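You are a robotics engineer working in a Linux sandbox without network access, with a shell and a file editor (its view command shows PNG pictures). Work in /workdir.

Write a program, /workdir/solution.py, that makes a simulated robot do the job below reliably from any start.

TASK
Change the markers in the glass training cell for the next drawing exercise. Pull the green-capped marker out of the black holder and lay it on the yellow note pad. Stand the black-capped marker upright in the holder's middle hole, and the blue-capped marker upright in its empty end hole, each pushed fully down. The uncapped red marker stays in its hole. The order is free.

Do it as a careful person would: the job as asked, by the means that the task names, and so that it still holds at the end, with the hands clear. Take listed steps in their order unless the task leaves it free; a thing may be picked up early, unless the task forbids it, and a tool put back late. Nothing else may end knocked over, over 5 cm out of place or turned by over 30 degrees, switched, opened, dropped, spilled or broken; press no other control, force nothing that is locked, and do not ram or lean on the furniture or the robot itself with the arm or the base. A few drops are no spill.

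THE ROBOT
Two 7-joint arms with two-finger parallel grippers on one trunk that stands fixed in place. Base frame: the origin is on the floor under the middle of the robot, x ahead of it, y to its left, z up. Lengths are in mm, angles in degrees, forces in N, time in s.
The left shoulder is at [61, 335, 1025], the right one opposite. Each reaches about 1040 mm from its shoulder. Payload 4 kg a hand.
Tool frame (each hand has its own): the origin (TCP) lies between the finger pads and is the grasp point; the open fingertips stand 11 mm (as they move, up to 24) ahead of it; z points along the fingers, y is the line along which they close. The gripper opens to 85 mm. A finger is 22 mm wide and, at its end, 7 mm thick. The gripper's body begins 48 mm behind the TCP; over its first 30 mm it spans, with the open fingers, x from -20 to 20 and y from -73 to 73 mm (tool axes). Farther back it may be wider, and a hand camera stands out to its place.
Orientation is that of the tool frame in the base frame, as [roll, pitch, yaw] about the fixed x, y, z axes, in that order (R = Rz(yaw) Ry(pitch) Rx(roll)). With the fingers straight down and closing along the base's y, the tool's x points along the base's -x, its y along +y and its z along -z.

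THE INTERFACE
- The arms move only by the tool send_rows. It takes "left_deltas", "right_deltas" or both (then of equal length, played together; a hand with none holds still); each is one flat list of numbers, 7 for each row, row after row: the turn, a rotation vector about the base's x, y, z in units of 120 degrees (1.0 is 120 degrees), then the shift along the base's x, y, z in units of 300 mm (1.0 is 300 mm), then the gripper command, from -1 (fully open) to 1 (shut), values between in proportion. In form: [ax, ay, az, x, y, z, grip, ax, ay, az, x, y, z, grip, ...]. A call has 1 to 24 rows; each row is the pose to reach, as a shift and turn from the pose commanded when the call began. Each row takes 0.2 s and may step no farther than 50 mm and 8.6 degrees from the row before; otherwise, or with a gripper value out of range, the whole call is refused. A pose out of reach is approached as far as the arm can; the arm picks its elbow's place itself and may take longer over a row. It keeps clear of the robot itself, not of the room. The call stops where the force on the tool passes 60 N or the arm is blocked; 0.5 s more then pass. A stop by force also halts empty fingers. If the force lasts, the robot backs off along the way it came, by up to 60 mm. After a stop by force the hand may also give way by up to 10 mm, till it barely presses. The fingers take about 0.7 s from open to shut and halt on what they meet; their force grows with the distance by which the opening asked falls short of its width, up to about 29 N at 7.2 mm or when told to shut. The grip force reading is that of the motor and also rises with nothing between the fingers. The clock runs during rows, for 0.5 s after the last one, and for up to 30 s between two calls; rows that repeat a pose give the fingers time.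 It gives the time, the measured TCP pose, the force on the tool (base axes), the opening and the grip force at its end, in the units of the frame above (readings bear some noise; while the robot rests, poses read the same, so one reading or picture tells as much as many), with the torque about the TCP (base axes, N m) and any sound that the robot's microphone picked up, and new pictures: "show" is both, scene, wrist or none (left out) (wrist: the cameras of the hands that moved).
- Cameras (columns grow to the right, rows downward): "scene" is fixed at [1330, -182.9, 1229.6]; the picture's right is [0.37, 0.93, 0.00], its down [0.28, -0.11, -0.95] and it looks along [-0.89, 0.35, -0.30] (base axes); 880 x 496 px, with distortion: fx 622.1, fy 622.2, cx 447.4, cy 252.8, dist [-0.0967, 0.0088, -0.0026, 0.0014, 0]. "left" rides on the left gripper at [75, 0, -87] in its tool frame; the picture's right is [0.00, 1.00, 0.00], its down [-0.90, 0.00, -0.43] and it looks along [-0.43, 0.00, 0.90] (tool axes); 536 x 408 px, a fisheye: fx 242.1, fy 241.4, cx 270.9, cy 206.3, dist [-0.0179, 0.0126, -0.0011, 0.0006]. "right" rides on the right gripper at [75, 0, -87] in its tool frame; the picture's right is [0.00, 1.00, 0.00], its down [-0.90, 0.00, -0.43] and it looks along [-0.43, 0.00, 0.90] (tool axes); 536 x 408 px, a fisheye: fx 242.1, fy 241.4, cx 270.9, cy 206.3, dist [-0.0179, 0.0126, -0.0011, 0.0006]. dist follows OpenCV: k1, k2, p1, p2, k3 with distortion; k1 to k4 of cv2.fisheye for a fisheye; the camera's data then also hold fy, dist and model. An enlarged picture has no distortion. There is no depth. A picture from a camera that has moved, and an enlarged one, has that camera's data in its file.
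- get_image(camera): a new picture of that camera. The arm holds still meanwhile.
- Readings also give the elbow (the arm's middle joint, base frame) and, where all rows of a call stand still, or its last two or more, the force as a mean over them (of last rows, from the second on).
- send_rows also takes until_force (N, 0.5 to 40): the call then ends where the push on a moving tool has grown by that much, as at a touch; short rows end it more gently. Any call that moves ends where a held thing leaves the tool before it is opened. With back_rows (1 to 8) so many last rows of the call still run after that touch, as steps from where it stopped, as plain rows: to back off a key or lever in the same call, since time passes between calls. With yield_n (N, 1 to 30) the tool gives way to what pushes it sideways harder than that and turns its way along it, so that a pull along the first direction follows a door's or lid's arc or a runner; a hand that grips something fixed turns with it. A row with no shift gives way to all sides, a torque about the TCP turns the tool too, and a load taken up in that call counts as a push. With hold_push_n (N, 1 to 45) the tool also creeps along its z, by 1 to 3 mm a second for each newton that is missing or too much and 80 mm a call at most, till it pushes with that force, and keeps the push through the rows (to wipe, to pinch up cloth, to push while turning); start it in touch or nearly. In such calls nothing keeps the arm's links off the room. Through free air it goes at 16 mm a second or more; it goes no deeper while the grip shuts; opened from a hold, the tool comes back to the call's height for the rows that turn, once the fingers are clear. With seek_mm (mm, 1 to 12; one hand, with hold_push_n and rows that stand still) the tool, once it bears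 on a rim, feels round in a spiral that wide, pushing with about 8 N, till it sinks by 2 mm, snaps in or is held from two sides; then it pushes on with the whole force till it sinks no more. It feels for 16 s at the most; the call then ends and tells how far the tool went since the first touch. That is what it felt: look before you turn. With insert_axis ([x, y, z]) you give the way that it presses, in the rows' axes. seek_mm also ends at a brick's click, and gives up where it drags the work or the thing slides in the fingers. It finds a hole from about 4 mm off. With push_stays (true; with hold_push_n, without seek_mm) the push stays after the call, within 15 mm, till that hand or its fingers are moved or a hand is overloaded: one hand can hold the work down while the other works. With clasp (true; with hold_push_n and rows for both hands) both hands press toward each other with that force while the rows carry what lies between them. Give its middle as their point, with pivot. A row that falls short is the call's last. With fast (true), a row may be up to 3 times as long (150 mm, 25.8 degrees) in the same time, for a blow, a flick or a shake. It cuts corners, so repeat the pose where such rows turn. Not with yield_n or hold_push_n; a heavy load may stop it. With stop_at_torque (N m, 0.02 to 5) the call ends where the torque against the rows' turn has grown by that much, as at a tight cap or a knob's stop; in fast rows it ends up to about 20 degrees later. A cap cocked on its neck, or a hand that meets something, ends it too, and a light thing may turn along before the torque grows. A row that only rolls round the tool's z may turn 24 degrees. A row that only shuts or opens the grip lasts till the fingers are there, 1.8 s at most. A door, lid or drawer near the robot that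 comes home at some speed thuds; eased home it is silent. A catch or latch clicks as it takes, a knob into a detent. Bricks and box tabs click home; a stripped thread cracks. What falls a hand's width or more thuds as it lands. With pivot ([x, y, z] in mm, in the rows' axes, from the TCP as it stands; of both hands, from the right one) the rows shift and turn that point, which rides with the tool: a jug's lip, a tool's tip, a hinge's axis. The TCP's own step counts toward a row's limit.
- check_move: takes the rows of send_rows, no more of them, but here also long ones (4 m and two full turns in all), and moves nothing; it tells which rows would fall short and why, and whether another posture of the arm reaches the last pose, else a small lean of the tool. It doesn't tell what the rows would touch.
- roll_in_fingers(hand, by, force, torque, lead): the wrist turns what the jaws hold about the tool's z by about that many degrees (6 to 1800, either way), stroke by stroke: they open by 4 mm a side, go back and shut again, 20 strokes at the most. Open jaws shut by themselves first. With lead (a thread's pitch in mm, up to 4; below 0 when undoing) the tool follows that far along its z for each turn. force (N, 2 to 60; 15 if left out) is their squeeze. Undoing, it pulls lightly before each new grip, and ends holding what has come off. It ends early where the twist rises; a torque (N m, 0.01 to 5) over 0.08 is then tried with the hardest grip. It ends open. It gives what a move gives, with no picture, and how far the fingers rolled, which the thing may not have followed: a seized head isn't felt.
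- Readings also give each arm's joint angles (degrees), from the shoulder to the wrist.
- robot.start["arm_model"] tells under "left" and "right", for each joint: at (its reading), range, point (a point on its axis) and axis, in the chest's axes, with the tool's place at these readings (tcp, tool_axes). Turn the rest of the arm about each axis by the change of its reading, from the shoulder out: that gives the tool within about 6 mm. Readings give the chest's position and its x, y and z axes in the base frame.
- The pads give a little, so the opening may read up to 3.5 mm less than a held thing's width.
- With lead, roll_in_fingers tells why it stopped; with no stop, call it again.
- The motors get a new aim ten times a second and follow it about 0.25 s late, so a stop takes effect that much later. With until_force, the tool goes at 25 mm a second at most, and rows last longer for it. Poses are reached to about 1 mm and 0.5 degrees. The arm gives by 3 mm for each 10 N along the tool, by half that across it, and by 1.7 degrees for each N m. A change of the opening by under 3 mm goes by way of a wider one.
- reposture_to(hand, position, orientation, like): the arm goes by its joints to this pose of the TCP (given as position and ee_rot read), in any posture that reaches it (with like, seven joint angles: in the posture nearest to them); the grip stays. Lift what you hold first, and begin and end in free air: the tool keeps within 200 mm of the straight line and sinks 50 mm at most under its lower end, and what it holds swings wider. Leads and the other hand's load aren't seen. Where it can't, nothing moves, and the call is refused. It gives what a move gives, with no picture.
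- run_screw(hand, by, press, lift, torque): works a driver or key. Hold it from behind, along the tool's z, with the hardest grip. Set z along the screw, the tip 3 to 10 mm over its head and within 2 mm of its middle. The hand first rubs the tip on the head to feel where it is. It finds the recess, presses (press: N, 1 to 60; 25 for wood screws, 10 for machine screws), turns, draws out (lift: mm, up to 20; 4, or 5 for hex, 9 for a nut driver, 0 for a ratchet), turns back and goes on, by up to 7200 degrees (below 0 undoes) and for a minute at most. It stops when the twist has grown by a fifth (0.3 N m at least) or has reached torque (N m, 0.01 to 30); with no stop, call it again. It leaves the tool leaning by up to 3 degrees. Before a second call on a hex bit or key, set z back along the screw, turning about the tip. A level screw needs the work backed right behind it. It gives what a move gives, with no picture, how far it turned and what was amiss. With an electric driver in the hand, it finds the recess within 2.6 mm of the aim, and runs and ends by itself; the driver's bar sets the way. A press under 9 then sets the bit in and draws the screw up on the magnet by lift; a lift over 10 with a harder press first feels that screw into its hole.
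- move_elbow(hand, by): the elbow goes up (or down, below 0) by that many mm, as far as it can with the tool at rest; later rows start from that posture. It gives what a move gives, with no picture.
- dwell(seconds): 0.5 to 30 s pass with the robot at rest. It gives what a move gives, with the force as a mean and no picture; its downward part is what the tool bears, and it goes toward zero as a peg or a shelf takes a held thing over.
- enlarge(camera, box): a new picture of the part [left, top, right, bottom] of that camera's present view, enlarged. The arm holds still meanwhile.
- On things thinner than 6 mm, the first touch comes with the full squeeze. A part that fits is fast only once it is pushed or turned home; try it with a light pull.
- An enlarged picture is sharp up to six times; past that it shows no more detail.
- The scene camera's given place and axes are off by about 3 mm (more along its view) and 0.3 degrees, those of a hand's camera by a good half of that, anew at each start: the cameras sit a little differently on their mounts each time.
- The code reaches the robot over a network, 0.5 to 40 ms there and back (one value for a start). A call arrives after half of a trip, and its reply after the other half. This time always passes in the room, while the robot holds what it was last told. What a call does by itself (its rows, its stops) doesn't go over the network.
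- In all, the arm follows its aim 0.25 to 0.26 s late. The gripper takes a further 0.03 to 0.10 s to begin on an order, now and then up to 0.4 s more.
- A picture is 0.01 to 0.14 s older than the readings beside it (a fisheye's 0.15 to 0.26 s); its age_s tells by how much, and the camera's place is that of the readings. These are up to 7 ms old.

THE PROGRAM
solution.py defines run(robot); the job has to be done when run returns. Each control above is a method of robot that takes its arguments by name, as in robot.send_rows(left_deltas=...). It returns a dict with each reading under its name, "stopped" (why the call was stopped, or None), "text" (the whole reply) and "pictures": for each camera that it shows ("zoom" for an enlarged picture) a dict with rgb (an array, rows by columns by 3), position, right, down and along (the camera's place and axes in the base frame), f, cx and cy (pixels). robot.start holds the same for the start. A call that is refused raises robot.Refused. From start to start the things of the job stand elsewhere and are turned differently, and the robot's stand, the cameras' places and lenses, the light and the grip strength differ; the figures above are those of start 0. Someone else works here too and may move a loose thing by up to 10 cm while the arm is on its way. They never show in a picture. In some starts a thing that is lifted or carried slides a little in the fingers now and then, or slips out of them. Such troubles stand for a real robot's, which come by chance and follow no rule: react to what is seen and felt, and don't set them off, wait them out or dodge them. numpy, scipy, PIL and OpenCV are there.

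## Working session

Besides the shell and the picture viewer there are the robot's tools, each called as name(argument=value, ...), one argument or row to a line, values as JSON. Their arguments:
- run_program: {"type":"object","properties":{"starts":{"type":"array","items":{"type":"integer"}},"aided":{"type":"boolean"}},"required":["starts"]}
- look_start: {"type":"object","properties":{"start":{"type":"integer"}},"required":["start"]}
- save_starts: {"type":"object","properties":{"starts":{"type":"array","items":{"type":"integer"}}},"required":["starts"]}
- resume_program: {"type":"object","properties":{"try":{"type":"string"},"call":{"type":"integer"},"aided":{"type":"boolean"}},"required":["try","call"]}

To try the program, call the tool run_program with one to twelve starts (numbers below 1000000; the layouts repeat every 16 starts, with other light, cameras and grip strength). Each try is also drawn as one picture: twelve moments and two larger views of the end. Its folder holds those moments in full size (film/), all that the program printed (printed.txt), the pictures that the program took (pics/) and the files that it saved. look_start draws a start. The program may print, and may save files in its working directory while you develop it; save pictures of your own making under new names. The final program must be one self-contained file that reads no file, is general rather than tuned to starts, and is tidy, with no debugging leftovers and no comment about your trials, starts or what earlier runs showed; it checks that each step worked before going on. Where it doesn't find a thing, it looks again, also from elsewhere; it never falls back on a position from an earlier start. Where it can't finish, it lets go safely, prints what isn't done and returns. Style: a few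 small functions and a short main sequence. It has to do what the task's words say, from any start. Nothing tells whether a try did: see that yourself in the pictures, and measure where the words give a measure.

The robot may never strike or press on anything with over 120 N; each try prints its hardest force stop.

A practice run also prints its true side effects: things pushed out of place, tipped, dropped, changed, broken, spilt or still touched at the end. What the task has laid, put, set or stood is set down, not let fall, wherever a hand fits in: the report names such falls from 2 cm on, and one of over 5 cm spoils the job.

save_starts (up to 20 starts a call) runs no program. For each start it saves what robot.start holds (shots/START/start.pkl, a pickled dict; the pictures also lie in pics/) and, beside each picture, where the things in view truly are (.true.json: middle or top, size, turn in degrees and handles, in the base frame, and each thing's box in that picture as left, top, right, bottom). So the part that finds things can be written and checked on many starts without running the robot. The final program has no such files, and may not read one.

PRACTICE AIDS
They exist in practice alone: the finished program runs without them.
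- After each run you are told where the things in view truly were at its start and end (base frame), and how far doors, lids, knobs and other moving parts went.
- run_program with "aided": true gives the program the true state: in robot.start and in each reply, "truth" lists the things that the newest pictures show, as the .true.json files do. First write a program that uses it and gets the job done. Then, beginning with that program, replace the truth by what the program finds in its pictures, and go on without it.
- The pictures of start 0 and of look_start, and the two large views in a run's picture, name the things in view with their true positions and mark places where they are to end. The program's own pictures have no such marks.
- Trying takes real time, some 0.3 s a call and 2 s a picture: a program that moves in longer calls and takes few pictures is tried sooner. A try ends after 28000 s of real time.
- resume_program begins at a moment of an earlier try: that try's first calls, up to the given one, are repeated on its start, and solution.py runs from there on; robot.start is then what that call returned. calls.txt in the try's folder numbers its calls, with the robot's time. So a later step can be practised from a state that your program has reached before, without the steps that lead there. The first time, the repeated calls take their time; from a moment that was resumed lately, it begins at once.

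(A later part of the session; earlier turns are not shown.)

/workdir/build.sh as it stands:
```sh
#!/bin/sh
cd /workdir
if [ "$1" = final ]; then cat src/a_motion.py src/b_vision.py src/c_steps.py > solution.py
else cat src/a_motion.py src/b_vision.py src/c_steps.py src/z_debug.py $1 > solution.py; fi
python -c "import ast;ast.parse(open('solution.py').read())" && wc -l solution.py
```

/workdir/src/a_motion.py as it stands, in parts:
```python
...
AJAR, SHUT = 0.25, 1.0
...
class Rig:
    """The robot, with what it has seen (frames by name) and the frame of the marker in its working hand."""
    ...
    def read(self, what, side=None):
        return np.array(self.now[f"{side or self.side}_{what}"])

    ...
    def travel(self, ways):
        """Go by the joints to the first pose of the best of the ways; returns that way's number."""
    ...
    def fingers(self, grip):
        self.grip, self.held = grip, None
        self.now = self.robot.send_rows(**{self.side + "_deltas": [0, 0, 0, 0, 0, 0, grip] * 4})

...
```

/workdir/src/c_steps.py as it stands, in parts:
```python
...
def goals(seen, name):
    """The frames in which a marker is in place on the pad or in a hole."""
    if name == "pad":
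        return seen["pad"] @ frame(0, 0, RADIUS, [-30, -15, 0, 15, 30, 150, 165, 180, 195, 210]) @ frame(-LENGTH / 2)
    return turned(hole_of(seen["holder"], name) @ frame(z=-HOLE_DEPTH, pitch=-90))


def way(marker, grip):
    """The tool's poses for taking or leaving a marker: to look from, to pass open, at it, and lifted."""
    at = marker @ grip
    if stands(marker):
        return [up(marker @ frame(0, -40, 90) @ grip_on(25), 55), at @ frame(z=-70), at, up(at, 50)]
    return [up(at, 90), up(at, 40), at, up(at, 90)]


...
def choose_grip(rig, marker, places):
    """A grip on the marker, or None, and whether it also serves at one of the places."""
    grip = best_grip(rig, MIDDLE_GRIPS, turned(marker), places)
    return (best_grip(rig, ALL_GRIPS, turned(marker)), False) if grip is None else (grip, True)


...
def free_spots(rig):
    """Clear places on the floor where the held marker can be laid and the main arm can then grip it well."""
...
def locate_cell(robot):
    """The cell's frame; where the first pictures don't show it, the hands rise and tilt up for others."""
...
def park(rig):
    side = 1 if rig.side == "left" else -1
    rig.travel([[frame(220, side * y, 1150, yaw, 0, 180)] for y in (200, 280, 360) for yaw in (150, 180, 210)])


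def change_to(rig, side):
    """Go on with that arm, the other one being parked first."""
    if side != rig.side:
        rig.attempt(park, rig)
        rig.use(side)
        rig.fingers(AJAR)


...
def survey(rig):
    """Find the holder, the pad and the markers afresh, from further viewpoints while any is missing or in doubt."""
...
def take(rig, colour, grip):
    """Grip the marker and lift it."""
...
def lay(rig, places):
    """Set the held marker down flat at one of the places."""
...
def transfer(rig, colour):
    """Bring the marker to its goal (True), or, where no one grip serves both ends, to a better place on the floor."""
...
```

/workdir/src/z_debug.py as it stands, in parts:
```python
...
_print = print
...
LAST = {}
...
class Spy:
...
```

View /workdir/runs/029_start2009/film.png

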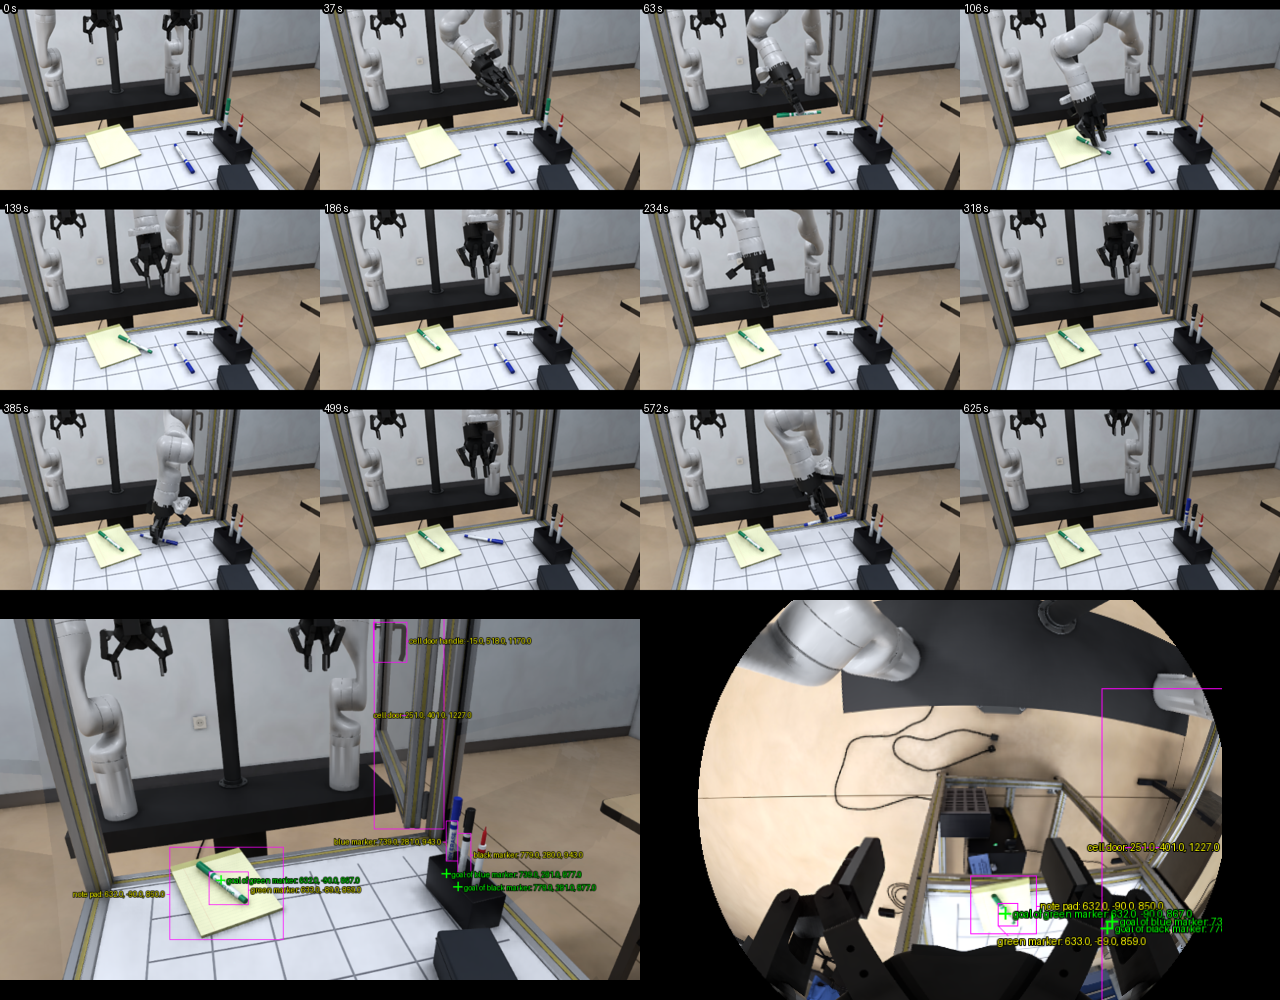

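```bash
cd /workdir; cat > src/r_drop.py <<'E'


# ================================================================ experiment: green falls on the pad and is laid anew
def run(robot):
    mode = int(open('/workdir/mode.txt').read().split()[0])
    modes = open('/workdir/mode.txt').read().split()
    open('/workdir/mode.txt', 'w').write(' '.join(modes[1:]))
    spy = Spy(robot); rig = Rig(spy, locate_cell(spy)); change_to(rig, rig.main); survey(rig)
    places = goals(rig.seen, 'pad')
    grip, _ = choose_grip(rig, rig.seen['green'], places)
    take(rig, 'green', grip)
    rig.travel([way(p, grip) for p in places])
    rig.fingers(AJAR)
    survey(rig)
    _print('mode', mode, 'fell to', LAST['green marker'][0])
    if mode == 2:
        grip, _ = choose_grip(rig, rig.seen['green'], places)
        take(rig, 'green', grip); lay(rig, free_spots(rig)); survey(rig)
    if mode:
        transfer(rig, 'green'); survey(rig)
    park(rig)
    _print('ends at', LAST['green marker'][0])
E
./build.sh src/r_drop.py; echo "0 1 2" > mode.txt; cat runs/029_start2009/log.txt | grep -E "TAKE|Trouble|MOVED" | tr '\n' ';'
```

```text
983 solution.py
TAKE green 20 @72;TAKE black 30 @72;TAKE blue -15 @72;Trouble: the marker slipped out of the fingers;TAKE blue 10 @72;Trouble: the marker slipped out of the fingers;TAKE blue 10 @72;Trouble: the marker slipped out of the fingers;TAKE blue -15 @72;Trouble: the marker slipped out of the fingers;TAKE blue 10 @72;Trouble: the marker slipped out of the fingers;TAKE blue 0 @72;
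```

run_program(
  starts=[177,193,209],
  aided=true,
)

```text
start 177: the program ran to its end; ended at 87 s after 47 calls; force stops 0; side effects: none; picture: runs/030_start177/film.png
truly, at the start (base frame, mm): green marker middle [689.0, 331.0, 943.0], turned 180.0 degrees; note pad middle [637.0, -30.0, 850.0], turned 137.0 degrees; black marker middle [622.0, 305.0, 851.0], turned 159.0 degrees; black marker holder second hole top [728.0, 332.0, 877.0], turned -179.0 degrees; blue marker middle [716.0, 172.0, 851.0], turned -90.0 degrees; black marker holder third hole top [689.0, 331.0, 877.0], turned -179.0 degrees; cell door middle [201.0, 451.0, 1227.0], turned to 105.0 degrees (shut 0.0, open 110.0); marker cap middle [689.0, 331.0, 999.0], turned 180.0 degrees; marker cap middle [605.0, 252.0, 852.0], turned 159.0 degrees
truly, at the end (base frame, mm): green marker middle [637.0, -34.0, 859.0], turned 168.0 degrees; note pad middle [637.0, -30.0, 850.0], turned 137.0 degrees; black marker middle [622.0, 305.0, 851.0], turned 159.0 degrees; black marker holder second hole top [728.0, 332.0, 877.0], turned -179.0 degrees; blue marker middle [716.0, 172.0, 851.0], turned -90.0 degrees; black marker holder third hole top [689.0, 331.0, 877.0], turned -179.0 degrees; cell door middle [201.0, 451.0, 1227.0], turned to 105.0 degrees (shut 0.0, open 110.0)
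truly, parts that move: cell door turns from 0 (shut) to 110 (open) degrees: 105 at the start, 105 to 105 on the way, 105 at the end; toy car wheel turns from 0 (shut) to 360 (open) degrees: 0 at the start, 0 to 0 on the way, 0 at the end
mode 0 fell to [637. -34. 859.]
ends at [637. -34. 859.]

start 193: the program crashed; ended at 55 s after 28 calls; force stops 0; side effects: none; picture: runs/030_start193/film.png
truly, at the start (base frame, mm): green marker middle [689.0, 331.0, 943.0], turned 180.0 degrees; note pad middle [637.0, -30.0, 850.0], turned 137.0 degrees; black marker middle [622.0, 305.0, 851.0], turned 159.0 degrees; black marker holder second hole top [728.0, 332.0, 877.0], turned -179.0 degrees; blue marker middle [716.0, 172.0, 851.0], turned -90.0 degrees; black marker holder third hole top [689.0, 331.0, 877.0], turned -179.0 degrees; cell door middle [201.0, 451.0, 1227.0], turned to 105.0 degrees (shut 0.0, open 110.0); marker cap middle [689.0, 331.0, 999.0], turned 180.0 degrees; marker cap middle [605.0, 252.0, 852.0], turned 159.0 degrees
truly, at the end (base frame, mm): green marker middle [698.0, 66.0, 856.0], turned -11.0 degrees; note pad middle [637.0, -30.0, 850.0], turned 137.0 degrees; black marker middle [622.0, 305.0, 851.0], turned 159.0 degrees; black marker holder second hole top [728.0, 332.0, 877.0], turned -179.0 degrees; blue marker middle [716.0, 172.0, 851.0], turned -90.0 degrees; black marker holder third hole top [689.0, 331.0, 877.0], turned -179.0 degrees; marker cap middle [711.0, 120.0, 853.0], turned -11.0 degrees; marker cap middle [772.0, 174.0, 852.0], turned -90.0 degrees; marker cap middle [605.0, 252.0, 852.0], turned 159.0 degrees; peg middle [911.0, -15.0, 863.0], turned 180.0 degrees; red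 marker middle [766.0, 332.0, 943.0], turned 180.0 degrees; black marker holder middle [739.0, 332.0, 876.0], turned -179.0 degrees; peg middle [920.0, -74.0, 863.0], turned 180.0 degrees; practice block middle [908.0, 248.0, 876.0], turned 167.0 degrees; peg middle [971.0, -7.0, 863.0], turned 180.0 degrees; peg board middle [975.0, -36.0, 852.0], turned -172.0 degrees
truly, parts that move: cell door turns from 0 (shut) to 110 (open) degrees: 105 at the start, 105 to 105 on the way, 105 at the end; toy car wheel turns from 0 (shut) to 360 (open) degrees: 0 at the start, 0 to 0 on the way, 0 at the end
Traceback (most recent call last):
  File "solution.py", line 973, in run
    rig.travel([way(p, grip) for p in places])
    ~~~~~~~~~~^^^^^^^^^^^^^^^^^^^^^^^^^^^^^^^^
  File "solution.py", line 227, in travel
    if cost + costs[k, i] < TOUCH and self.follow(route, ways[k][0]):
                                      ~~~~~~~~~~~^^^^^^^^^^^^^^^^^^^
  File "solution.py", line 215, in follow
    self.note(self.robot.reposture_to(hand=self.side, position=T[:3, 3].tolist(), orientation=angles,
    ~~~~~~~~~^^^^^^^^^^^^^^^^^^^^^^^^^^^^^^^^^^^^^^^^^^^^^^^^^^^^^^^^^^^^^^^^^^^^^^^^^^^^^^^^^^^^^^^^
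  File "solution.py", line 248, in note
    raise Trouble("the marker slipped out of the fingers")
<run_path>.Trouble: the marker slipped out of the fingers

start 209: the program ran to its end; ended at 176 s after 93 calls; force stops 0; side effects: marker green was dropped, not set down; picture: runs/030_start209/film.png
truly, at the start (base frame, mm): green marker middle [689.0, 331.0, 943.0], turned 180.0 degrees; note pad middle [637.0, -30.0, 850.0], turned 137.0 degrees; black marker middle [622.0, 305.0, 851.0], turned 159.0 degrees; blue marker middle [716.0, 172.0, 851.0], turned -90.0 degrees; black marker holder third hole top [689.0, 331.0, 877.0], turned -179.0 degrees; cell door middle [201.0, 451.0, 1227.0], turned to 105.0 degrees (shut 0.0, open 110.0); marker cap middle [689.0, 331.0, 999.0], turned 180.0 degrees; marker cap middle [605.0, 252.0, 852.0], turned 159.0 degrees
truly, at the end (base frame, mm): green marker middle [634.0, -37.0, 859.0], turned 169.0 degrees; note pad middle [637.0, -30.0, 850.0], turned 137.0 degrees; black marker middle [622.0, 305.0, 851.0], turned 159.0 degrees; black marker holder second hole top [728.0, 332.0, 877.0], turned -179.0 degrees; blue marker middle [716.0, 172.0, 851.0], turned -90.0 degrees; black marker holder third hole top [689.0, 331.0, 877.0], turned -179.0 degrees; cell door middle [201.0, 451.0, 1227.0], turned to 105.0 degrees (shut 0.0, open 110.0)
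truly, parts that move: cell door turns from 0 (shut) to 110 (open) degrees: 105 at the start, 105 to 105 on the way, 105 at the end; toy car wheel turns from 0 (shut) to 360 (open) degrees: 0 at the start, 0 to 0 on the way, 0 at the end; controller main switch turns from 0 (shut) to 90 (open) degrees: 90 at the start, 90 to 90 on the way, 90 at the end
mode 2 fell to [637. -37. 859.]
ends at [634. -37. 859.]
```

```bash
cd /workdir; for n in 177 209; do grep -v -E "survey|park/travel|holder score|pad score|lying b|take/travel" runs/030_start$n/log.txt | sed -e 's/stopped in row \([0-9]*\).*force on the tool changed.*/TOUCH \1/' -e "s/SHOT \([0-9]*\) \([a-z_/]*\) .*/SHOT \1 \2/" | cut -c1-170 | tail -n +12; echo; done; echo "1 0 0" > mode.txt
```

```text
#29 t55 travel p[ 668.3  247.4 1001. ] F[ 0.5  0.2 -1. ] w10.6 q[  35   38    4   87   63   62 -126] inhand [ 0.7  0.  -2.1  0.6 -0.7  4.4]  
#30 t57 travel p[660.  178.6 993.4] F[-0.1  0.2  0.2] w10.6 q[  34   39    3   72   41   67 -118] inhand [-0.1 -0.1 -0.6 -0.2  0.2  4.5]  
#31 t58 travel p[652.5 110.  985.3] F[-0.3  0.4  0.4] w10.6 q[  31   42    3   59   18   72 -111] inhand [ 0.5 -0.7 -2.3  0.3 -0.3  5.2]  
#32 t60 travel p[645.4  41.1 976.6] F[-0.8  0.3  0.2] w10.6 q[  28   46    6   48   -4   79 -103] inhand [ 0.4 -0.7 -1.7  0.3  0.5  4.1]  
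#33 t62 travel p[638.1 -28.2 969. ] F[ 1.3 -0.5 -0.4] w10.6 q[ 24  53   6  38 -25  85 -95] inhand [ 0.2 -0.7 -2.3 -0.   0.2  4.9]  
#34 t64 fingers p[638.  -28.2 969. ] F[ 0.4 -0.6  0. ] w31.7    
     lying green score 0.78 [620.1 -97.2 857.2 654.5  38.5 857.2] ERR [-1.7  1.  -1.8  0.5  0.5 -1.8] 

#26 t50 travel p[663.4 229.2 998.4] F[-1.2  0.3 -0.3] w11.0 q[  18   40  -23   83   71   74 -128] inhand [ 0.2 -1.3 -1.9  0.1  0.3  3. ]  
#27 t52 travel p[653.9 142.4 988.9] F[ 0.4 -0.6 -1.1] w11.0 q[  20   42  -22   66   45   75 -120] inhand [-0.   0.5 -2.4 -0.1 -0.2  3.1]  
#28 t54 travel p[644.3  55.7 978.8] F[ 0.1  0.6 -0.7] w11.0 q[  18   47  -22   51   21   78 -112] inhand [ 0.4  0.3 -1.4  0.4 -0.8  2.8]  
#29 t56 travel p[635.  -31.  969.3] F[ 0.  -0.4  0.1] w11.0 q[  16   55  -21   38   -1   83 -105] inhand [ 1.  -0.1 -1.9  0.9 -0.4  3.7]  
#30 t57 fingers p[634.9 -31.  969.2] F[-0.4  0.  -0.3] w32.1    
     lying green score 0.82 [619.2 -99.8 857.2 653.7  35.8 857.2] ERR [-2.7  1.4 -1.8 -0.3  0.8 -1.8] 
TAKE green 20 @72
#42 SHOT 5 take/take/look_closely/look
     lying green score 0.92 [ 619.2 -102.7  857.2  652.5   33.3  857.2] ERR [-2.6 -1.5 -1.8 -1.5 -1.7 -1.8] 
#43 t79 take/take/move p[636.7 -32.7 896.6] F[ 0.3 -0.3  0.2] w31.4    
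#44 t84 take/take/move p[636.8 -32.7 878.5] F[-1.  -0.5  0.7] w32.3   TOUCH 19
#45 t84 take/take/move p[636.6 -32.6 880.9] F[-0.6 -0.5  0.4] w32.3    
#46 t86 take/take/fingers p[636.7 -32.9 880.1] F[-0.1 -0.4 -0.5] w10.6    
#47 t88 take/take/move p[636.1 -31.7 971.2] F[-0.4 -0.3 -0.7] w10.6  inhand [ 1.6  0.9 -0.3  1.5 -0.9  2.2]  
#48 t90 lay/travel p[681.2   1.5 969.1] F[ 1.6 -0.3 -0.4] w10.6 q[  15   57  -17   32   -3   83 -114] inhand [ 2.2  0.8 -0.4  2.2 -1.1  2.6]  
#49 t91 lay/travel p[725.5  34.9 965. ] F[ 0.1 -0.5  0.3] w10.6 q[  13   59  -13   29   -4   82 -124] inhand [ 1.8  0.8 -0.2  1.8 -0.4  2.6]  
#50 t92 lay/travel p[770.1  68.5 962.4] F[ 0.   0.9 -0.8] w10.6 q[  12   61  -10   24   -4   80 -134] inhand [ 2.   0.3  1.7  2.  -0.3  1.7]  
#51 t94 lay/move p[768.7  67.5 891.3] F[0.4 0.9 0.5] w10.6  inhand [ 1.9 -0.1 -0.5  1.8 -0.6  2.2]  
#52 t98 lay/move p[769.9  68.  871.9] F[-0.8 -0.5  1.3] w10.6  inhand [ 2.4 -0.7 -0.   2.3 -0.1  2.5] TOUCH 18
#53 t100 lay/release/fingers p[769.9  68.  872. ] F[ 0.5 -0.4  0.3] w32.6    
#54 t102 lay/release/move p[769.7  69.8 961.3] F[-0.3 -0.4 -0.3] w32.6    
     lying green score 0.86 [801.    7.  850.8 736.  131.  850.8] ERR [-1.9  0.3  0.9 -1.3  0.6 -1.6] 
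TAKE green 20 @72
#68 SHOT 8 transfer/take/take/look_closely/look
     lying green score 0.93 [802.1   4.4 850.8 736.9 128.3 850.8] ERR [-0.8 -2.3  0.9 -0.4 -2.1 -1.6] 
#69 t129 transfer/take/take/move p[768.1  67.5 891.1] F[ 0.3 -0.6  0.4] w32.6    
#70 t134 transfer/take/take/move p[768.1  68.2 870.7] F[0.9 0.8 0.6] w32.6   TOUCH 20
#71 t134 transfer/take/take/move p[768.3  68.1 871.7] F[-0.6  1.   0. ] w32.6    
#72 t136 transfer/take/take/fingers p[768.1  68.4 872.1] F[ 0.4  0.1 -1. ] w10.0    
#73 t138 transfer/take/take/move p[767.8  67.5 963.7] F[-0.6  0.1  0.7] w10.0  inhand [ 1.   0.1 -0.8  1.   0.2  1.7]  
#74 t140 transfer/lay/travel p[723.6  34.1 965.4] F[-0.2 -0.4  0.3] w10.0 q[  15   58   -9   29   -8   82 -122] inhand [ 1.3 -1.4 -0.2  1.2  0.5  1.9]  
#75 t141 transfer/lay/travel p[679.5   1.  968.1] F[0.4 0.6 0.5] w10.0 q[  17   56   -9   34  -10   82 -111] inhand [0.6 0.5 0.1 0.6 0.3 2.1]  
#76 t142 transfer/lay/travel p[634.5 -31.5 969.1] F[-0.3 -0.2  0.1] w10.0 q[  20   54   -7   38  -13   84 -100] inhand [1.2 0.2 0.  1.2 0.5 2.1]  
#77 t144 transfer/lay/move p[634.3 -31.2 896.6] F[-0.9 -0.3 -0.4] w10.0  inhand [ 1.  -0.2 -0.6  1.   0.4  1.7]  
#78 t148 transfer/lay/move p[634.7 -31.6 880. ] F[0.8 0.  0.8] w10.0  inhand [0.3 0.  0.  0.3 0.7 2.3] TOUCH 16
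#79 t149 transfer/lay/release/fingers p[635.5 -32.  880.1] F[0.4 0.3 0.2] w32.4    
#80 t152 transfer/lay/release/move p[635.  -30.3 969.4] F[0.3 0.2 0.4] w32.4    
     lying green score 0.83 [617.6 -99.9 857.2 651.1  36.1 857.2] ERR [-0.1  1.1 -1.8 -1.2  1.3 -1.8] 
```

run_program(
  starts=[177,209,225],
  aided=true,
)

```text
start 177: the program ran to its end; ended at 128 s after 70 calls; force stops 0; side effects: none; picture: runs/031_start177/film.png
truly, at the start (base frame, mm): green marker middle [689.0, 331.0, 943.0], turned 180.0 degrees; note pad middle [637.0, -30.0, 850.0], turned 137.0 degrees; black marker middle [622.0, 305.0, 851.0], turned 159.0 degrees; black marker holder second hole top [728.0, 332.0, 877.0], turned -179.0 degrees; blue marker middle [716.0, 172.0, 851.0], turned -90.0 degrees; black marker holder third hole top [689.0, 331.0, 877.0], turned -179.0 degrees; cell door middle [201.0, 451.0, 1227.0], turned to 105.0 degrees (shut 0.0, open 110.0); marker cap middle [689.0, 331.0, 999.0], turned 180.0 degrees; marker cap middle [605.0, 252.0, 852.0], turned 159.0 degrees
truly, at the end (base frame, mm): green marker middle [637.0, -33.0, 859.0], turned 168.0 degrees; note pad middle [637.0, -30.0, 850.0], turned 137.0 degrees; black marker middle [622.0, 305.0, 851.0], turned 159.0 degrees; black marker holder second hole top [728.0, 332.0, 877.0], turned -179.0 degrees; blue marker middle [716.0, 172.0, 851.0], turned -90.0 degrees; black marker holder third hole top [689.0, 331.0, 877.0], turned -179.0 degrees; cell door middle [201.0, 451.0, 1227.0], turned to 105.0 degrees (shut 0.0, open 110.0)
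truly, parts that move: cell door turns from 0 (shut) to 110 (open) degrees: 105 at the start, 105 to 105 on the way, 105 at the end; toy car wheel turns from 0 (shut) to 360 (open) degrees: 0 at the start, 0 to 0 on the way, 0 at the end; controller main switch turns from 0 (shut) to 90 (open) degrees: 90 at the start, 90 to 90 on the way, 90 at the end
mode 1 fell to [637. -33. 859.]
ends at [637. -33. 859.]

start 209: the program ran to its end; ended at 81 s after 43 calls; force stops 0; side effects: marker green was dropped, not set down; picture: runs/031_start209/film.png
truly, at the start (base frame, mm): green marker middle [689.0, 331.0, 943.0], turned 180.0 degrees; note pad middle [637.0, -30.0, 850.0], turned 137.0 degrees; black marker middle [622.0, 305.0, 851.0], turned 159.0 degrees; blue marker middle [716.0, 172.0, 851.0], turned -90.0 degrees; black marker holder third hole top [689.0, 331.0, 877.0], turned -179.0 degrees; cell door middle [201.0, 451.0, 1227.0], turned to 105.0 degrees (shut 0.0, open 110.0); marker cap middle [689.0, 331.0, 999.0], turned 180.0 degrees; marker cap middle [605.0, 252.0, 852.0], turned 159.0 degrees
truly, at the end (base frame, mm): green marker middle [634.0, -37.0, 859.0], turned 168.0 degrees; note pad middle [637.0, -30.0, 850.0], turned 137.0 degrees; black marker middle [622.0, 305.0, 851.0], turned 159.0 degrees; black marker holder second hole top [728.0, 332.0, 877.0], turned -179.0 degrees; blue marker middle [716.0, 172.0, 851.0], turned -90.0 degrees; black marker holder third hole top [689.0, 331.0, 877.0], turned -179.0 degrees; cell door middle [201.0, 451.0, 1227.0], turned to 105.0 degrees (shut 0.0, open 110.0)
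truly, parts that move: cell door turns from 0 (shut) to 110 (open) degrees: 105 at the start, 105 to 105 on the way, 105 at the end; toy car wheel turns from 0 (shut) to 360 (open) degrees: 0 at the start, 0 to 0 on the way, 0 at the end
mode 0 fell to [634. -37. 859.]
ends at [634. -37. 859.]

start 225: the program ran to its end; ended at 83 s after 44 calls; force stops 0; side effects: marker green was dropped, not set down; picture: runs/031_start225/film.png
truly, at the start (base frame, mm): green marker middle [689.0, 331.0, 943.0], turned -180.0 degrees; note pad middle [637.0, -30.0, 850.0], turned 137.0 degrees; black marker middle [622.0, 306.0, 851.0], turned 159.0 degrees; black marker holder second hole top [728.0, 332.0, 877.0], turned -179.0 degrees; blue marker middle [716.0, 172.0, 851.0], turned -90.0 degrees; black marker holder third hole top [689.0, 331.0, 877.0], turned -179.0 degrees; cell door middle [201.0, 451.0, 1227.0], turned to 105.0 degrees (shut 0.0, open 110.0); marker cap middle [605.0, 252.0, 852.0], turned 159.0 degrees; cell door handle middle [-65.0, 568.0, 1170.0], turned to 0.0 degrees (shut 0.0, open 90.0)
truly, at the end (base frame, mm): green marker middle [633.0, -35.0, 859.0], turned 166.0 degrees; note pad middle [637.0, -30.0, 850.0], turned 137.0 degrees; black marker middle [622.0, 306.0, 851.0], turned 159.0 degrees; black marker holder second hole top [728.0, 331.0, 877.0], turned -179.0 degrees; blue marker middle [716.0, 172.0, 851.0], turned -90.0 degrees; black marker holder third hole top [690.0, 330.0, 877.0], turned -179.0 degrees; cell door middle [201.0, 451.0, 1227.0], turned to 105.0 degrees (shut 0.0, open 110.0)
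truly, parts that move: cell door turns from 0 (shut) to 110 (open) degrees: 105 at the start, 105 to 105 on the way, 105 at the end; cell door handle turns from 0 (shut) to 90 (open) degrees: 0 at the start, 0 to 0 on the way, 0 at the end; toy car wheel turns from 0 (shut) to 360 (open) degrees: 0 at the start, 0 to 0 on the way, 0 at the end; toy car wheel turns from 0 (shut) to 360 (open) degrees: 0 at the start, 0 to 0 on the way, 0 at the end; toy car wheel turns from 0 (shut) to 360 (open) degrees: 0 at the start, 0 to 0 on the way, 0 at the end
mode 0 fell to [633. -35. 859.]
ends at [633. -35. 859.]
```

```bash
cd /workdir && cat build.sh && cat src/a_motion.py
```

```text
#!/bin/sh
cd /workdir
if [ "$1" = final ]; then cat src/a_motion.py src/b_vision.py src/c_steps.py > solution.py
else cat src/a_motion.py src/b_vision.py src/c_steps.py src/z_debug.py $1 > solution.py; fi
python -c "import ast;ast.parse(open('solution.py').read())" && wc -l solution.py
"""Changes the markers in the glass training cell, guided by the hand camera and the wrist's force sensor."""
import cv2
import numpy as np
from scipy.ndimage import map_coordinates
from scipy.spatial.transform import Rotation as Rot

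FLOOR = 845.0                                   # height of the cell's floor
HOLDER = np.array([132.0, 60.0, 62.0])
HOLE_X, HOLE_DEPTH = {"end": -50.0, "middle": -11.5, "red": 27.0}, 30.0
PAD, PAD_TOP = np.array([203.0, 136.0, 0.0]), 6.5
LENGTH, RADIUS, CAP_RADIUS = 140.0, 5.75, 6.2   # a marker's frame has x from its tail to its cap
ENDS, SPINE = [[0, 0, 0], [LENGTH, 0, 0]], [[x, 0, 0] for x in range(0, 141, 20)]
PLUG, BAND, CAP = 16.0, (87.8, 95.2), 101.4     # where its colours change
GRIP_AT = 72.0
AJAR, SHUT = 0.25, 1.0
JOBS = {"green": "pad", "black": "middle", "blue": "end"}
MIDDLE_GRIPS = np.array([(lean, GRIP_AT, 0) for lean in (-45, -30, -15, 0, 10, 20, 30, 40)])
ALL_GRIPS = np.array([(lean, along, yaw) for lean in (-60, -45, -30, -15, 0, 20, 40)
                      for along in (8, 25, 48, GRIP_AT, 95, 115, 132) for yaw in (0, 180)])
# Strokes (x, y, shift in x, shift in y) in a lying marker's frame: along on top of it, or across from beside it.
STROKES = np.array([(70 + x * s, 0, 90 * s, 0) for x in (-50, -20, 15) for s in (-1, 1)]
                   + [(x, -27 * s, 0, 70 * s) for x in (15, 70, 125) for s in (-1, 1)])
PECKS = [1.3 * k ** 0.5 * np.array([np.cos(2.4 * k), np.sin(2.4 * k)]) for k in range(50)]   # a spiral round a hole
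VIEWS = [(60, 60, 250), (0, -60, 280), (-20, 120, 300), (130, 60, 210), (90, 170, 270)]     # in the cell's frame
# Balls [x, y, z, radius] that cover a hand, in its tool frame.
HAND = np.array([[0, 19, 8, 12], [0, -19, 8, 12], [0, 34, -28, 20], [0, -34, -28, 20], [0, 48, -58, 24],
                 [0, -48, -58, 24], [0, 0, -72, 30], [0, 0, -115, 42], [-44, 0, -100, 26], [83, 0, -98, 25],
                 [62, 25, -150, 30], [62, -25, -150, 30], [0, 0, -165, 42], [0, 0, -210, 42],
                 [0, 0, -260, 48], [0, 0, -310, 58]], float)
# The same with the fingers shut, which brings their tips forward.
FIST = np.r_[HAND - np.sign(HAND) * (0, 14, 0, 0) * (HAND[:, :1] == 0), [[5, 0, 17, 8], [-5, 0, 17, 8]]]
EASY = np.array([(-90, 5, -80, 30, -120, -60, -160), (90, 70, 80, 120, 120, 100, 160)])    # the joints' usual ranges
TOUCH = 1000.0                                  # the cost of a pose that collides or is out of reach
rng = np.random.default_rng(1)
inv = np.linalg.inv


class Trouble(Exception):
    """A step did not work."""


# ---------------------------------------------------------------- moving

def frame(x=0, y=0, z=0, yaw=0, pitch=0, roll=0):
    """A 4 x 4 pose, or a stack of them where the arguments are arrays."""
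    v = np.stack(np.broadcast_arrays(x, y, z, roll, pitch, yaw), -1).astype(float)
    T = np.tile(np.eye(4), v.shape[:-1] + (1, 1))
    T[..., :3, :3] = Rot.from_euler("xyz", v[..., 3:].reshape(-1, 3), True).as_matrix().reshape(T[..., :3, :3].shape)
    T[..., :3, 3] = v[..., :3]
    return T


def up(T, mm):
    return frame(z=mm) @ T


def carry(T, points):
    """Points given in the frame (or frames) T, in the base frame."""
    return np.asarray(points, float) @ np.swapaxes(T[..., :3, :3], -1, -2) + T[..., None, :3, 3]


def box_gaps(boxes, points):
    """Distance of each point from the nearest of the boxes (frame, low corner, high corner)."""
    gaps = np.full(points.shape[:-1], np.inf)
    for T, low, high in boxes:
        local = (points - T[:3, 3]) @ T[:3, :3]
        out = np.maximum(low - local, local - high)
        gaps = np.minimum(gaps, np.linalg.norm(np.maximum(out, 0), axis=-1) + np.minimum(out.max(-1), 0))
    return gaps


def thing_boxes(seen):
    corners = {"holder": (HOLDER * (-0.5, -0.5, 0), HOLDER * (0.5, 0.5, 1)), "pad": (-PAD / 2 - (0, 0, 6), PAD / 2)}
    return [(T, *corners.get(name, ((0, -4.5, -4.5), (LENGTH, 4.5, 4.5)))) for name, T in seen.items()]


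def cell_boxes(cell):
    """The cell's floor, side walls, roof, open door and stocked rear part, and the robot's own stand."""
    return [(cell, (-22, -355, -900), (1100, 355, 0)), (cell, (-22, 308, 0), (1100, 355, 800)),
            (cell, (-22, -355, 0), (1100, -308, 800)), (cell, (-22, -355, 690), (1100, 355, 850)),
            (cell @ frame(-23, 308, 0, -15), (-640, -34, 0), (0, 10, 780)),
            (cell, (328, -310, 0), (1100, 310, 65)),
            (frame(), (-80, -450, 0), (150, 450, 900)), (frame(), (-40, -40, 0), (40, 40, 2000))]


class Arm:
    """Kinematics of one arm, for many postures at once."""

    def __init__(self, start, side):
        model, chest = start["arm_model"][side], np.array(start["chest axes"])
        self.at, (self.low, self.high) = np.array(model["at"]), np.array(model["range"]).T
        self.point = start["chest position"] + np.array(model["point"]) @ chest
        self.axis = np.array(model["axis"]) @ chest
        self.axis /= np.linalg.norm(self.axis, axis=1, keepdims=True)
        self.tool = frame(*(start["chest position"] + np.array(model["tcp"]) @ chest))
        self.tool[:3, :3] = Rot.from_matrix((np.array(model["tool_axes"]) @ chest).T).as_matrix()

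    def forward(self, q):
        """Tool poses, joint places and joint axes."""
        T, points, axes = np.tile(np.eye(4), (len(q), 1, 1)), [], []
        for point, axis, angle in zip(self.point, self.axis, np.radians(q - self.at).T[..., None, None]):
            points.append(T[:, :3, :3] @ point + T[:, :3, 3])
            axes.append(T[:, :3, :3] @ axis)
            K = np.zeros((4, 4))
            K[:3, :3], K[:3, 3] = np.cross(np.eye(3), axis), np.cross(point, axis)
            T = T @ (np.eye(4) + np.sin(angle) * K + (1 - np.cos(angle)) * (K @ K))
        return T @ self.tool, np.stack(points, 1), np.stack(axes, 1)

    def solve(self, q, goal, turns=1.0, steps=25):
        """Postures near q that reach the goal poses (their places alone with turns=0), and which do."""
        for _ in range(steps):
            T, points, axes = self.forward(q)
            J = np.concatenate([np.cross(axes, T[:, None, :3, 3] - points) / 300, axes * turns], 2)
            twist = np.cross(T[:, :3, :3], goal[..., :3, :3], axis=-2).sum(-1) * turns / 2
            miss = np.c_[(goal - T)[:, :3, 3] / 300, twist]
            step = (J @ np.linalg.solve(J.swapaxes(1, 2) @ J + 1e-3 * np.eye(6), miss[..., None]))[..., 0]
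            step /= np.maximum(1, 2 * np.abs(step).max(1, keepdims=True))
            q = np.clip(q + np.degrees(step), self.low + 8, self.high - 8)
        return q, (np.abs(goal - T)[:, :3] * [50 * turns, 50 * turns, 50 * turns, 1]).max((1, 2)) < 1

    def balls(self, q, hand=HAND, held=None):
        """Middles and radii of balls that cover the arm, its hand and a marker in it."""
        T, points, _ = self.forward(q)
        along = np.linspace(0, 1, 7)[1:-1, None]
        parts = [carry(T, hand[:, :3]), points[:, 3:4]]
        parts += [points[:, a:a + 1] * (1 - along) + points[:, a + 2:a + 3] * along for a in (1, 3)]
        radii = [hand[:, 3], [65] * 6, [58] * 5]
        if held is not None:
            parts.append(carry(T @ held, [[x, 0, 0] for x in (5, 35, 105, 135)]))
            radii.append([10] * 4)
        return np.concatenate(parts, 1), np.concatenate(radii)


class Rig:
    """The robot, with what it has seen (frames by name) and the frame of the marker in its working hand."""

    def __init__(self, robot, cell):
        self.robot, self.now, self.cell = robot, robot.start, cell
        self.arms = {side: Arm(robot.start, side) for side in ("left", "right")}
        self.seen, self.held, self.colour, self.grip = {}, None, None, AJAR
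        self.missed = []                        # the grips that have failed in a row
        self.side = self.main = self.nearer(cell @ frame(150, 150))
        self.use(self.other())

    def use(self, side):
        self.side = side
        self.aim = self.pose()

    def other(self):
        return "left" if self.side == "right" else "right"

    def nearer(self, T):
        return min(self.arms, key=lambda side: np.linalg.norm(self.shoulder(side) - T[:3, 3]))

    def read(self, what, side=None):
        return np.array(self.now[f"{side or self.side}_{what}"])

    def pose(self):
        return frame(*self.read("position"), *self.read("ee_rot")[::-1])

    def shoulder(self, side=None):
        return self.arms[side or self.side].point[1]

    def holds(self):
        return self.grip == SHUT and 7 < self.read("grip_width") < 15

    def risk(self, q, held=None):
        """How close each posture comes to anything; it may stay as close as the arm is now."""
        hand = FIST if self.grip == SHUT and self.held is None else HAND
        middles, radii = self.arms[self.side].balls(np.r_[[self.read("joint angles")], q], hand, held)
        others, widths = self.arms[self.other()].balls(self.read("joint angles", self.other())[None])
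        apart = (np.linalg.norm(middles[:, :, None] - others[0], axis=-1) - widths).min(-1) - 10
        gaps = np.minimum(box_gaps(cell_boxes(self.cell) + thing_boxes(self.seen), middles), apart) - radii
        return (np.maximum(30 - gaps[1:], 0) ** 2).sum(1) / 100 + TOUCH * (gaps[1:] < np.minimum(gaps[0], 0)).any(1)

    def postures(self, ways, tries=24):
        """For each way (poses joined by straight moves), several postures at its first pose: their costs, and they."""
        arm, ways = self.arms[self.side], np.repeat(np.array(ways), tries, 0)
        now = self.read("joint angles")
        q = rng.uniform(*EASY, (len(ways), 7))
        q[::tries] = now
        first, good = q, _ = arm.solve(q, ways[:, 0])
        cost = np.abs(first - now) @ (3, 3, 3, 3, 2, 2, 1) / 100 + TOUCH * ~good
        cost += np.abs(first - first.clip(*EASY))[:, :3].sum(1) / 3
        for k in range(ways.shape[1]):
            before, (q, good) = q, arm.solve(q, ways[:, k], steps=6)
            strain = np.maximum(25 - np.minimum(q - arm.low, arm.high - q), 0).sum(1)
            swing = np.maximum(np.abs(q - before).max(1) - 25, 0)
            cost += self.risk(q) + (strain + swing) / 2 + TOUCH * ~good
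        return cost.reshape(-1, tries), first.reshape(-1, tries, 7)

    def route(self, goal, tries=60):
        """Postures on a clear way to the goal posture, along which the tool keeps near the straight line."""
        arm, now = self.arms[self.side], self.read("joint angles")
        ends = arm.forward(np.array([now, goal]))[0][:, :3, 3]
        legs = int(max(np.abs(goal - now).max() / 35, np.linalg.norm(ends[1] - ends[0]) / 120)) + 2
        share = np.linspace(0, 1, legs + 1)[:, None]
        bulge = np.sin(np.pi * share) * np.linspace(0, 1, tries)[:, None, None]
        q = now + share * (goal - now) + bulge * rng.normal(0, 30, (tries, 1, 7))
        aside = bulge * np.maximum(rng.normal(0, 90, (tries, 1, 3)), (-200, -200, 0))
        line = ends[0] + share * (ends[1] - ends[0]) + aside
        q = arm.solve(q.reshape(-1, 7), frame(*line.reshape(-1, 3).T), turns=0, steps=6)[0].reshape(q.shape)
        q[:, 0], q[:, -1] = now, goal
        steps = np.diff(q, axis=1)
        fine = q[:, :-1, None] + np.linspace(0.2, 1, 5)[:, None] * steps[:, :, None]
        risk = self.risk(fine.reshape(-1, 7), self.held).reshape(tries, -1)
        cost = risk.max(1) + risk.mean(1) + np.abs(steps).sum((1, 2)) / 50 + np.abs(aside).max((1, 2)) / 15
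        return cost.min(), q[cost.argmin(), 1:]

    def follow(self, route, goal):
        """Pass through the postures, the last one at the goal pose; tells if the robot took every leg."""
        for q, T in zip(route, [*self.arms[self.side].forward(route[:-1])[0], goal]):
            angles = Rot.from_matrix(T[:3, :3]).as_euler("xyz", True).tolist()
            try:
                self.note(self.robot.reposture_to(hand=self.side, position=T[:3, 3].tolist(), orientation=angles,
                                                  like=q.tolist()), T)
            except self.robot.Refused:
                return False
        return True

    def travel(self, ways):
        """Go by the joints to the first pose of the best of the ways; returns that way's number."""
        costs, postures = self.postures(ways, max(24, 200 // len(ways)))
        for _ in range(12):
            k, i = np.unravel_index(costs.argmin(), costs.shape)
            cost, route = self.route(postures[k, i])
            if cost + costs[k, i] < TOUCH and self.follow(route, ways[k][0]):
                return k
            costs[np.abs(postures - postures[k, i]).max(2) < 20] += 15
        raise Trouble("no clear way for the arm")

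    def move(self, goal, step=15.0, touch=None, **options):
        """Move straight in rows of about that many mm; with touch (N), only till then, and tell if it came."""
        shift = (goal - self.aim)[:3, 3]
        turn = Rot.from_matrix(goal[:3, :3] @ self.aim[:3, :3].T).as_rotvec(True)
        count = min(24, int(max(np.linalg.norm(shift) / step, np.linalg.norm(turn) / 4)) + 1)
        rows = [[*(turn * s / 120), *(shift * s / 300), self.grip] for s in np.arange(1, count + 1) / count]
        if touch:
            options["until_force"] = touch
        self.note(self.robot.send_rows(**{self.side + "_deltas": np.ravel(rows).tolist()}, **options), goal, touch)
        return bool(self.now["stopped"])

    def note(self, reply, goal, may_stop=False):
        """Take in a move's readings and check that it went as it should."""
        self.now = reply
        self.aim = self.pose() if reply["stopped"] else goal
        if self.held is not None and not self.holds():
            raise Trouble("the marker slipped out of the fingers")
        if (reply["stopped"] and not may_stop) or np.linalg.norm((self.aim - self.pose())[:3, 3]) > 8:
            self.aim = self.pose()
            raise Trouble(f"the arm fell short: {reply['stopped']}")

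    def fingers(self, grip):
        self.grip, self.held = grip, None
        self.now = self.robot.send_rows(**{self.side + "_deltas": [0, 0, 0, 0, 0, 0, grip] * 4})

    def look(self, camera=None):
        self.note(self.robot.dwell(seconds=0.5), self.aim)
        return self.robot.get_image(camera=camera or self.side)["pictures"][camera or self.side]

    def attempt(self, step, *arguments):
        """Run a step; returns its result, or None if it did not work."""
        try:
            return step(*arguments)
        except (Trouble, self.robot.Refused) as trouble:
            print("Trouble:", trouble)
```

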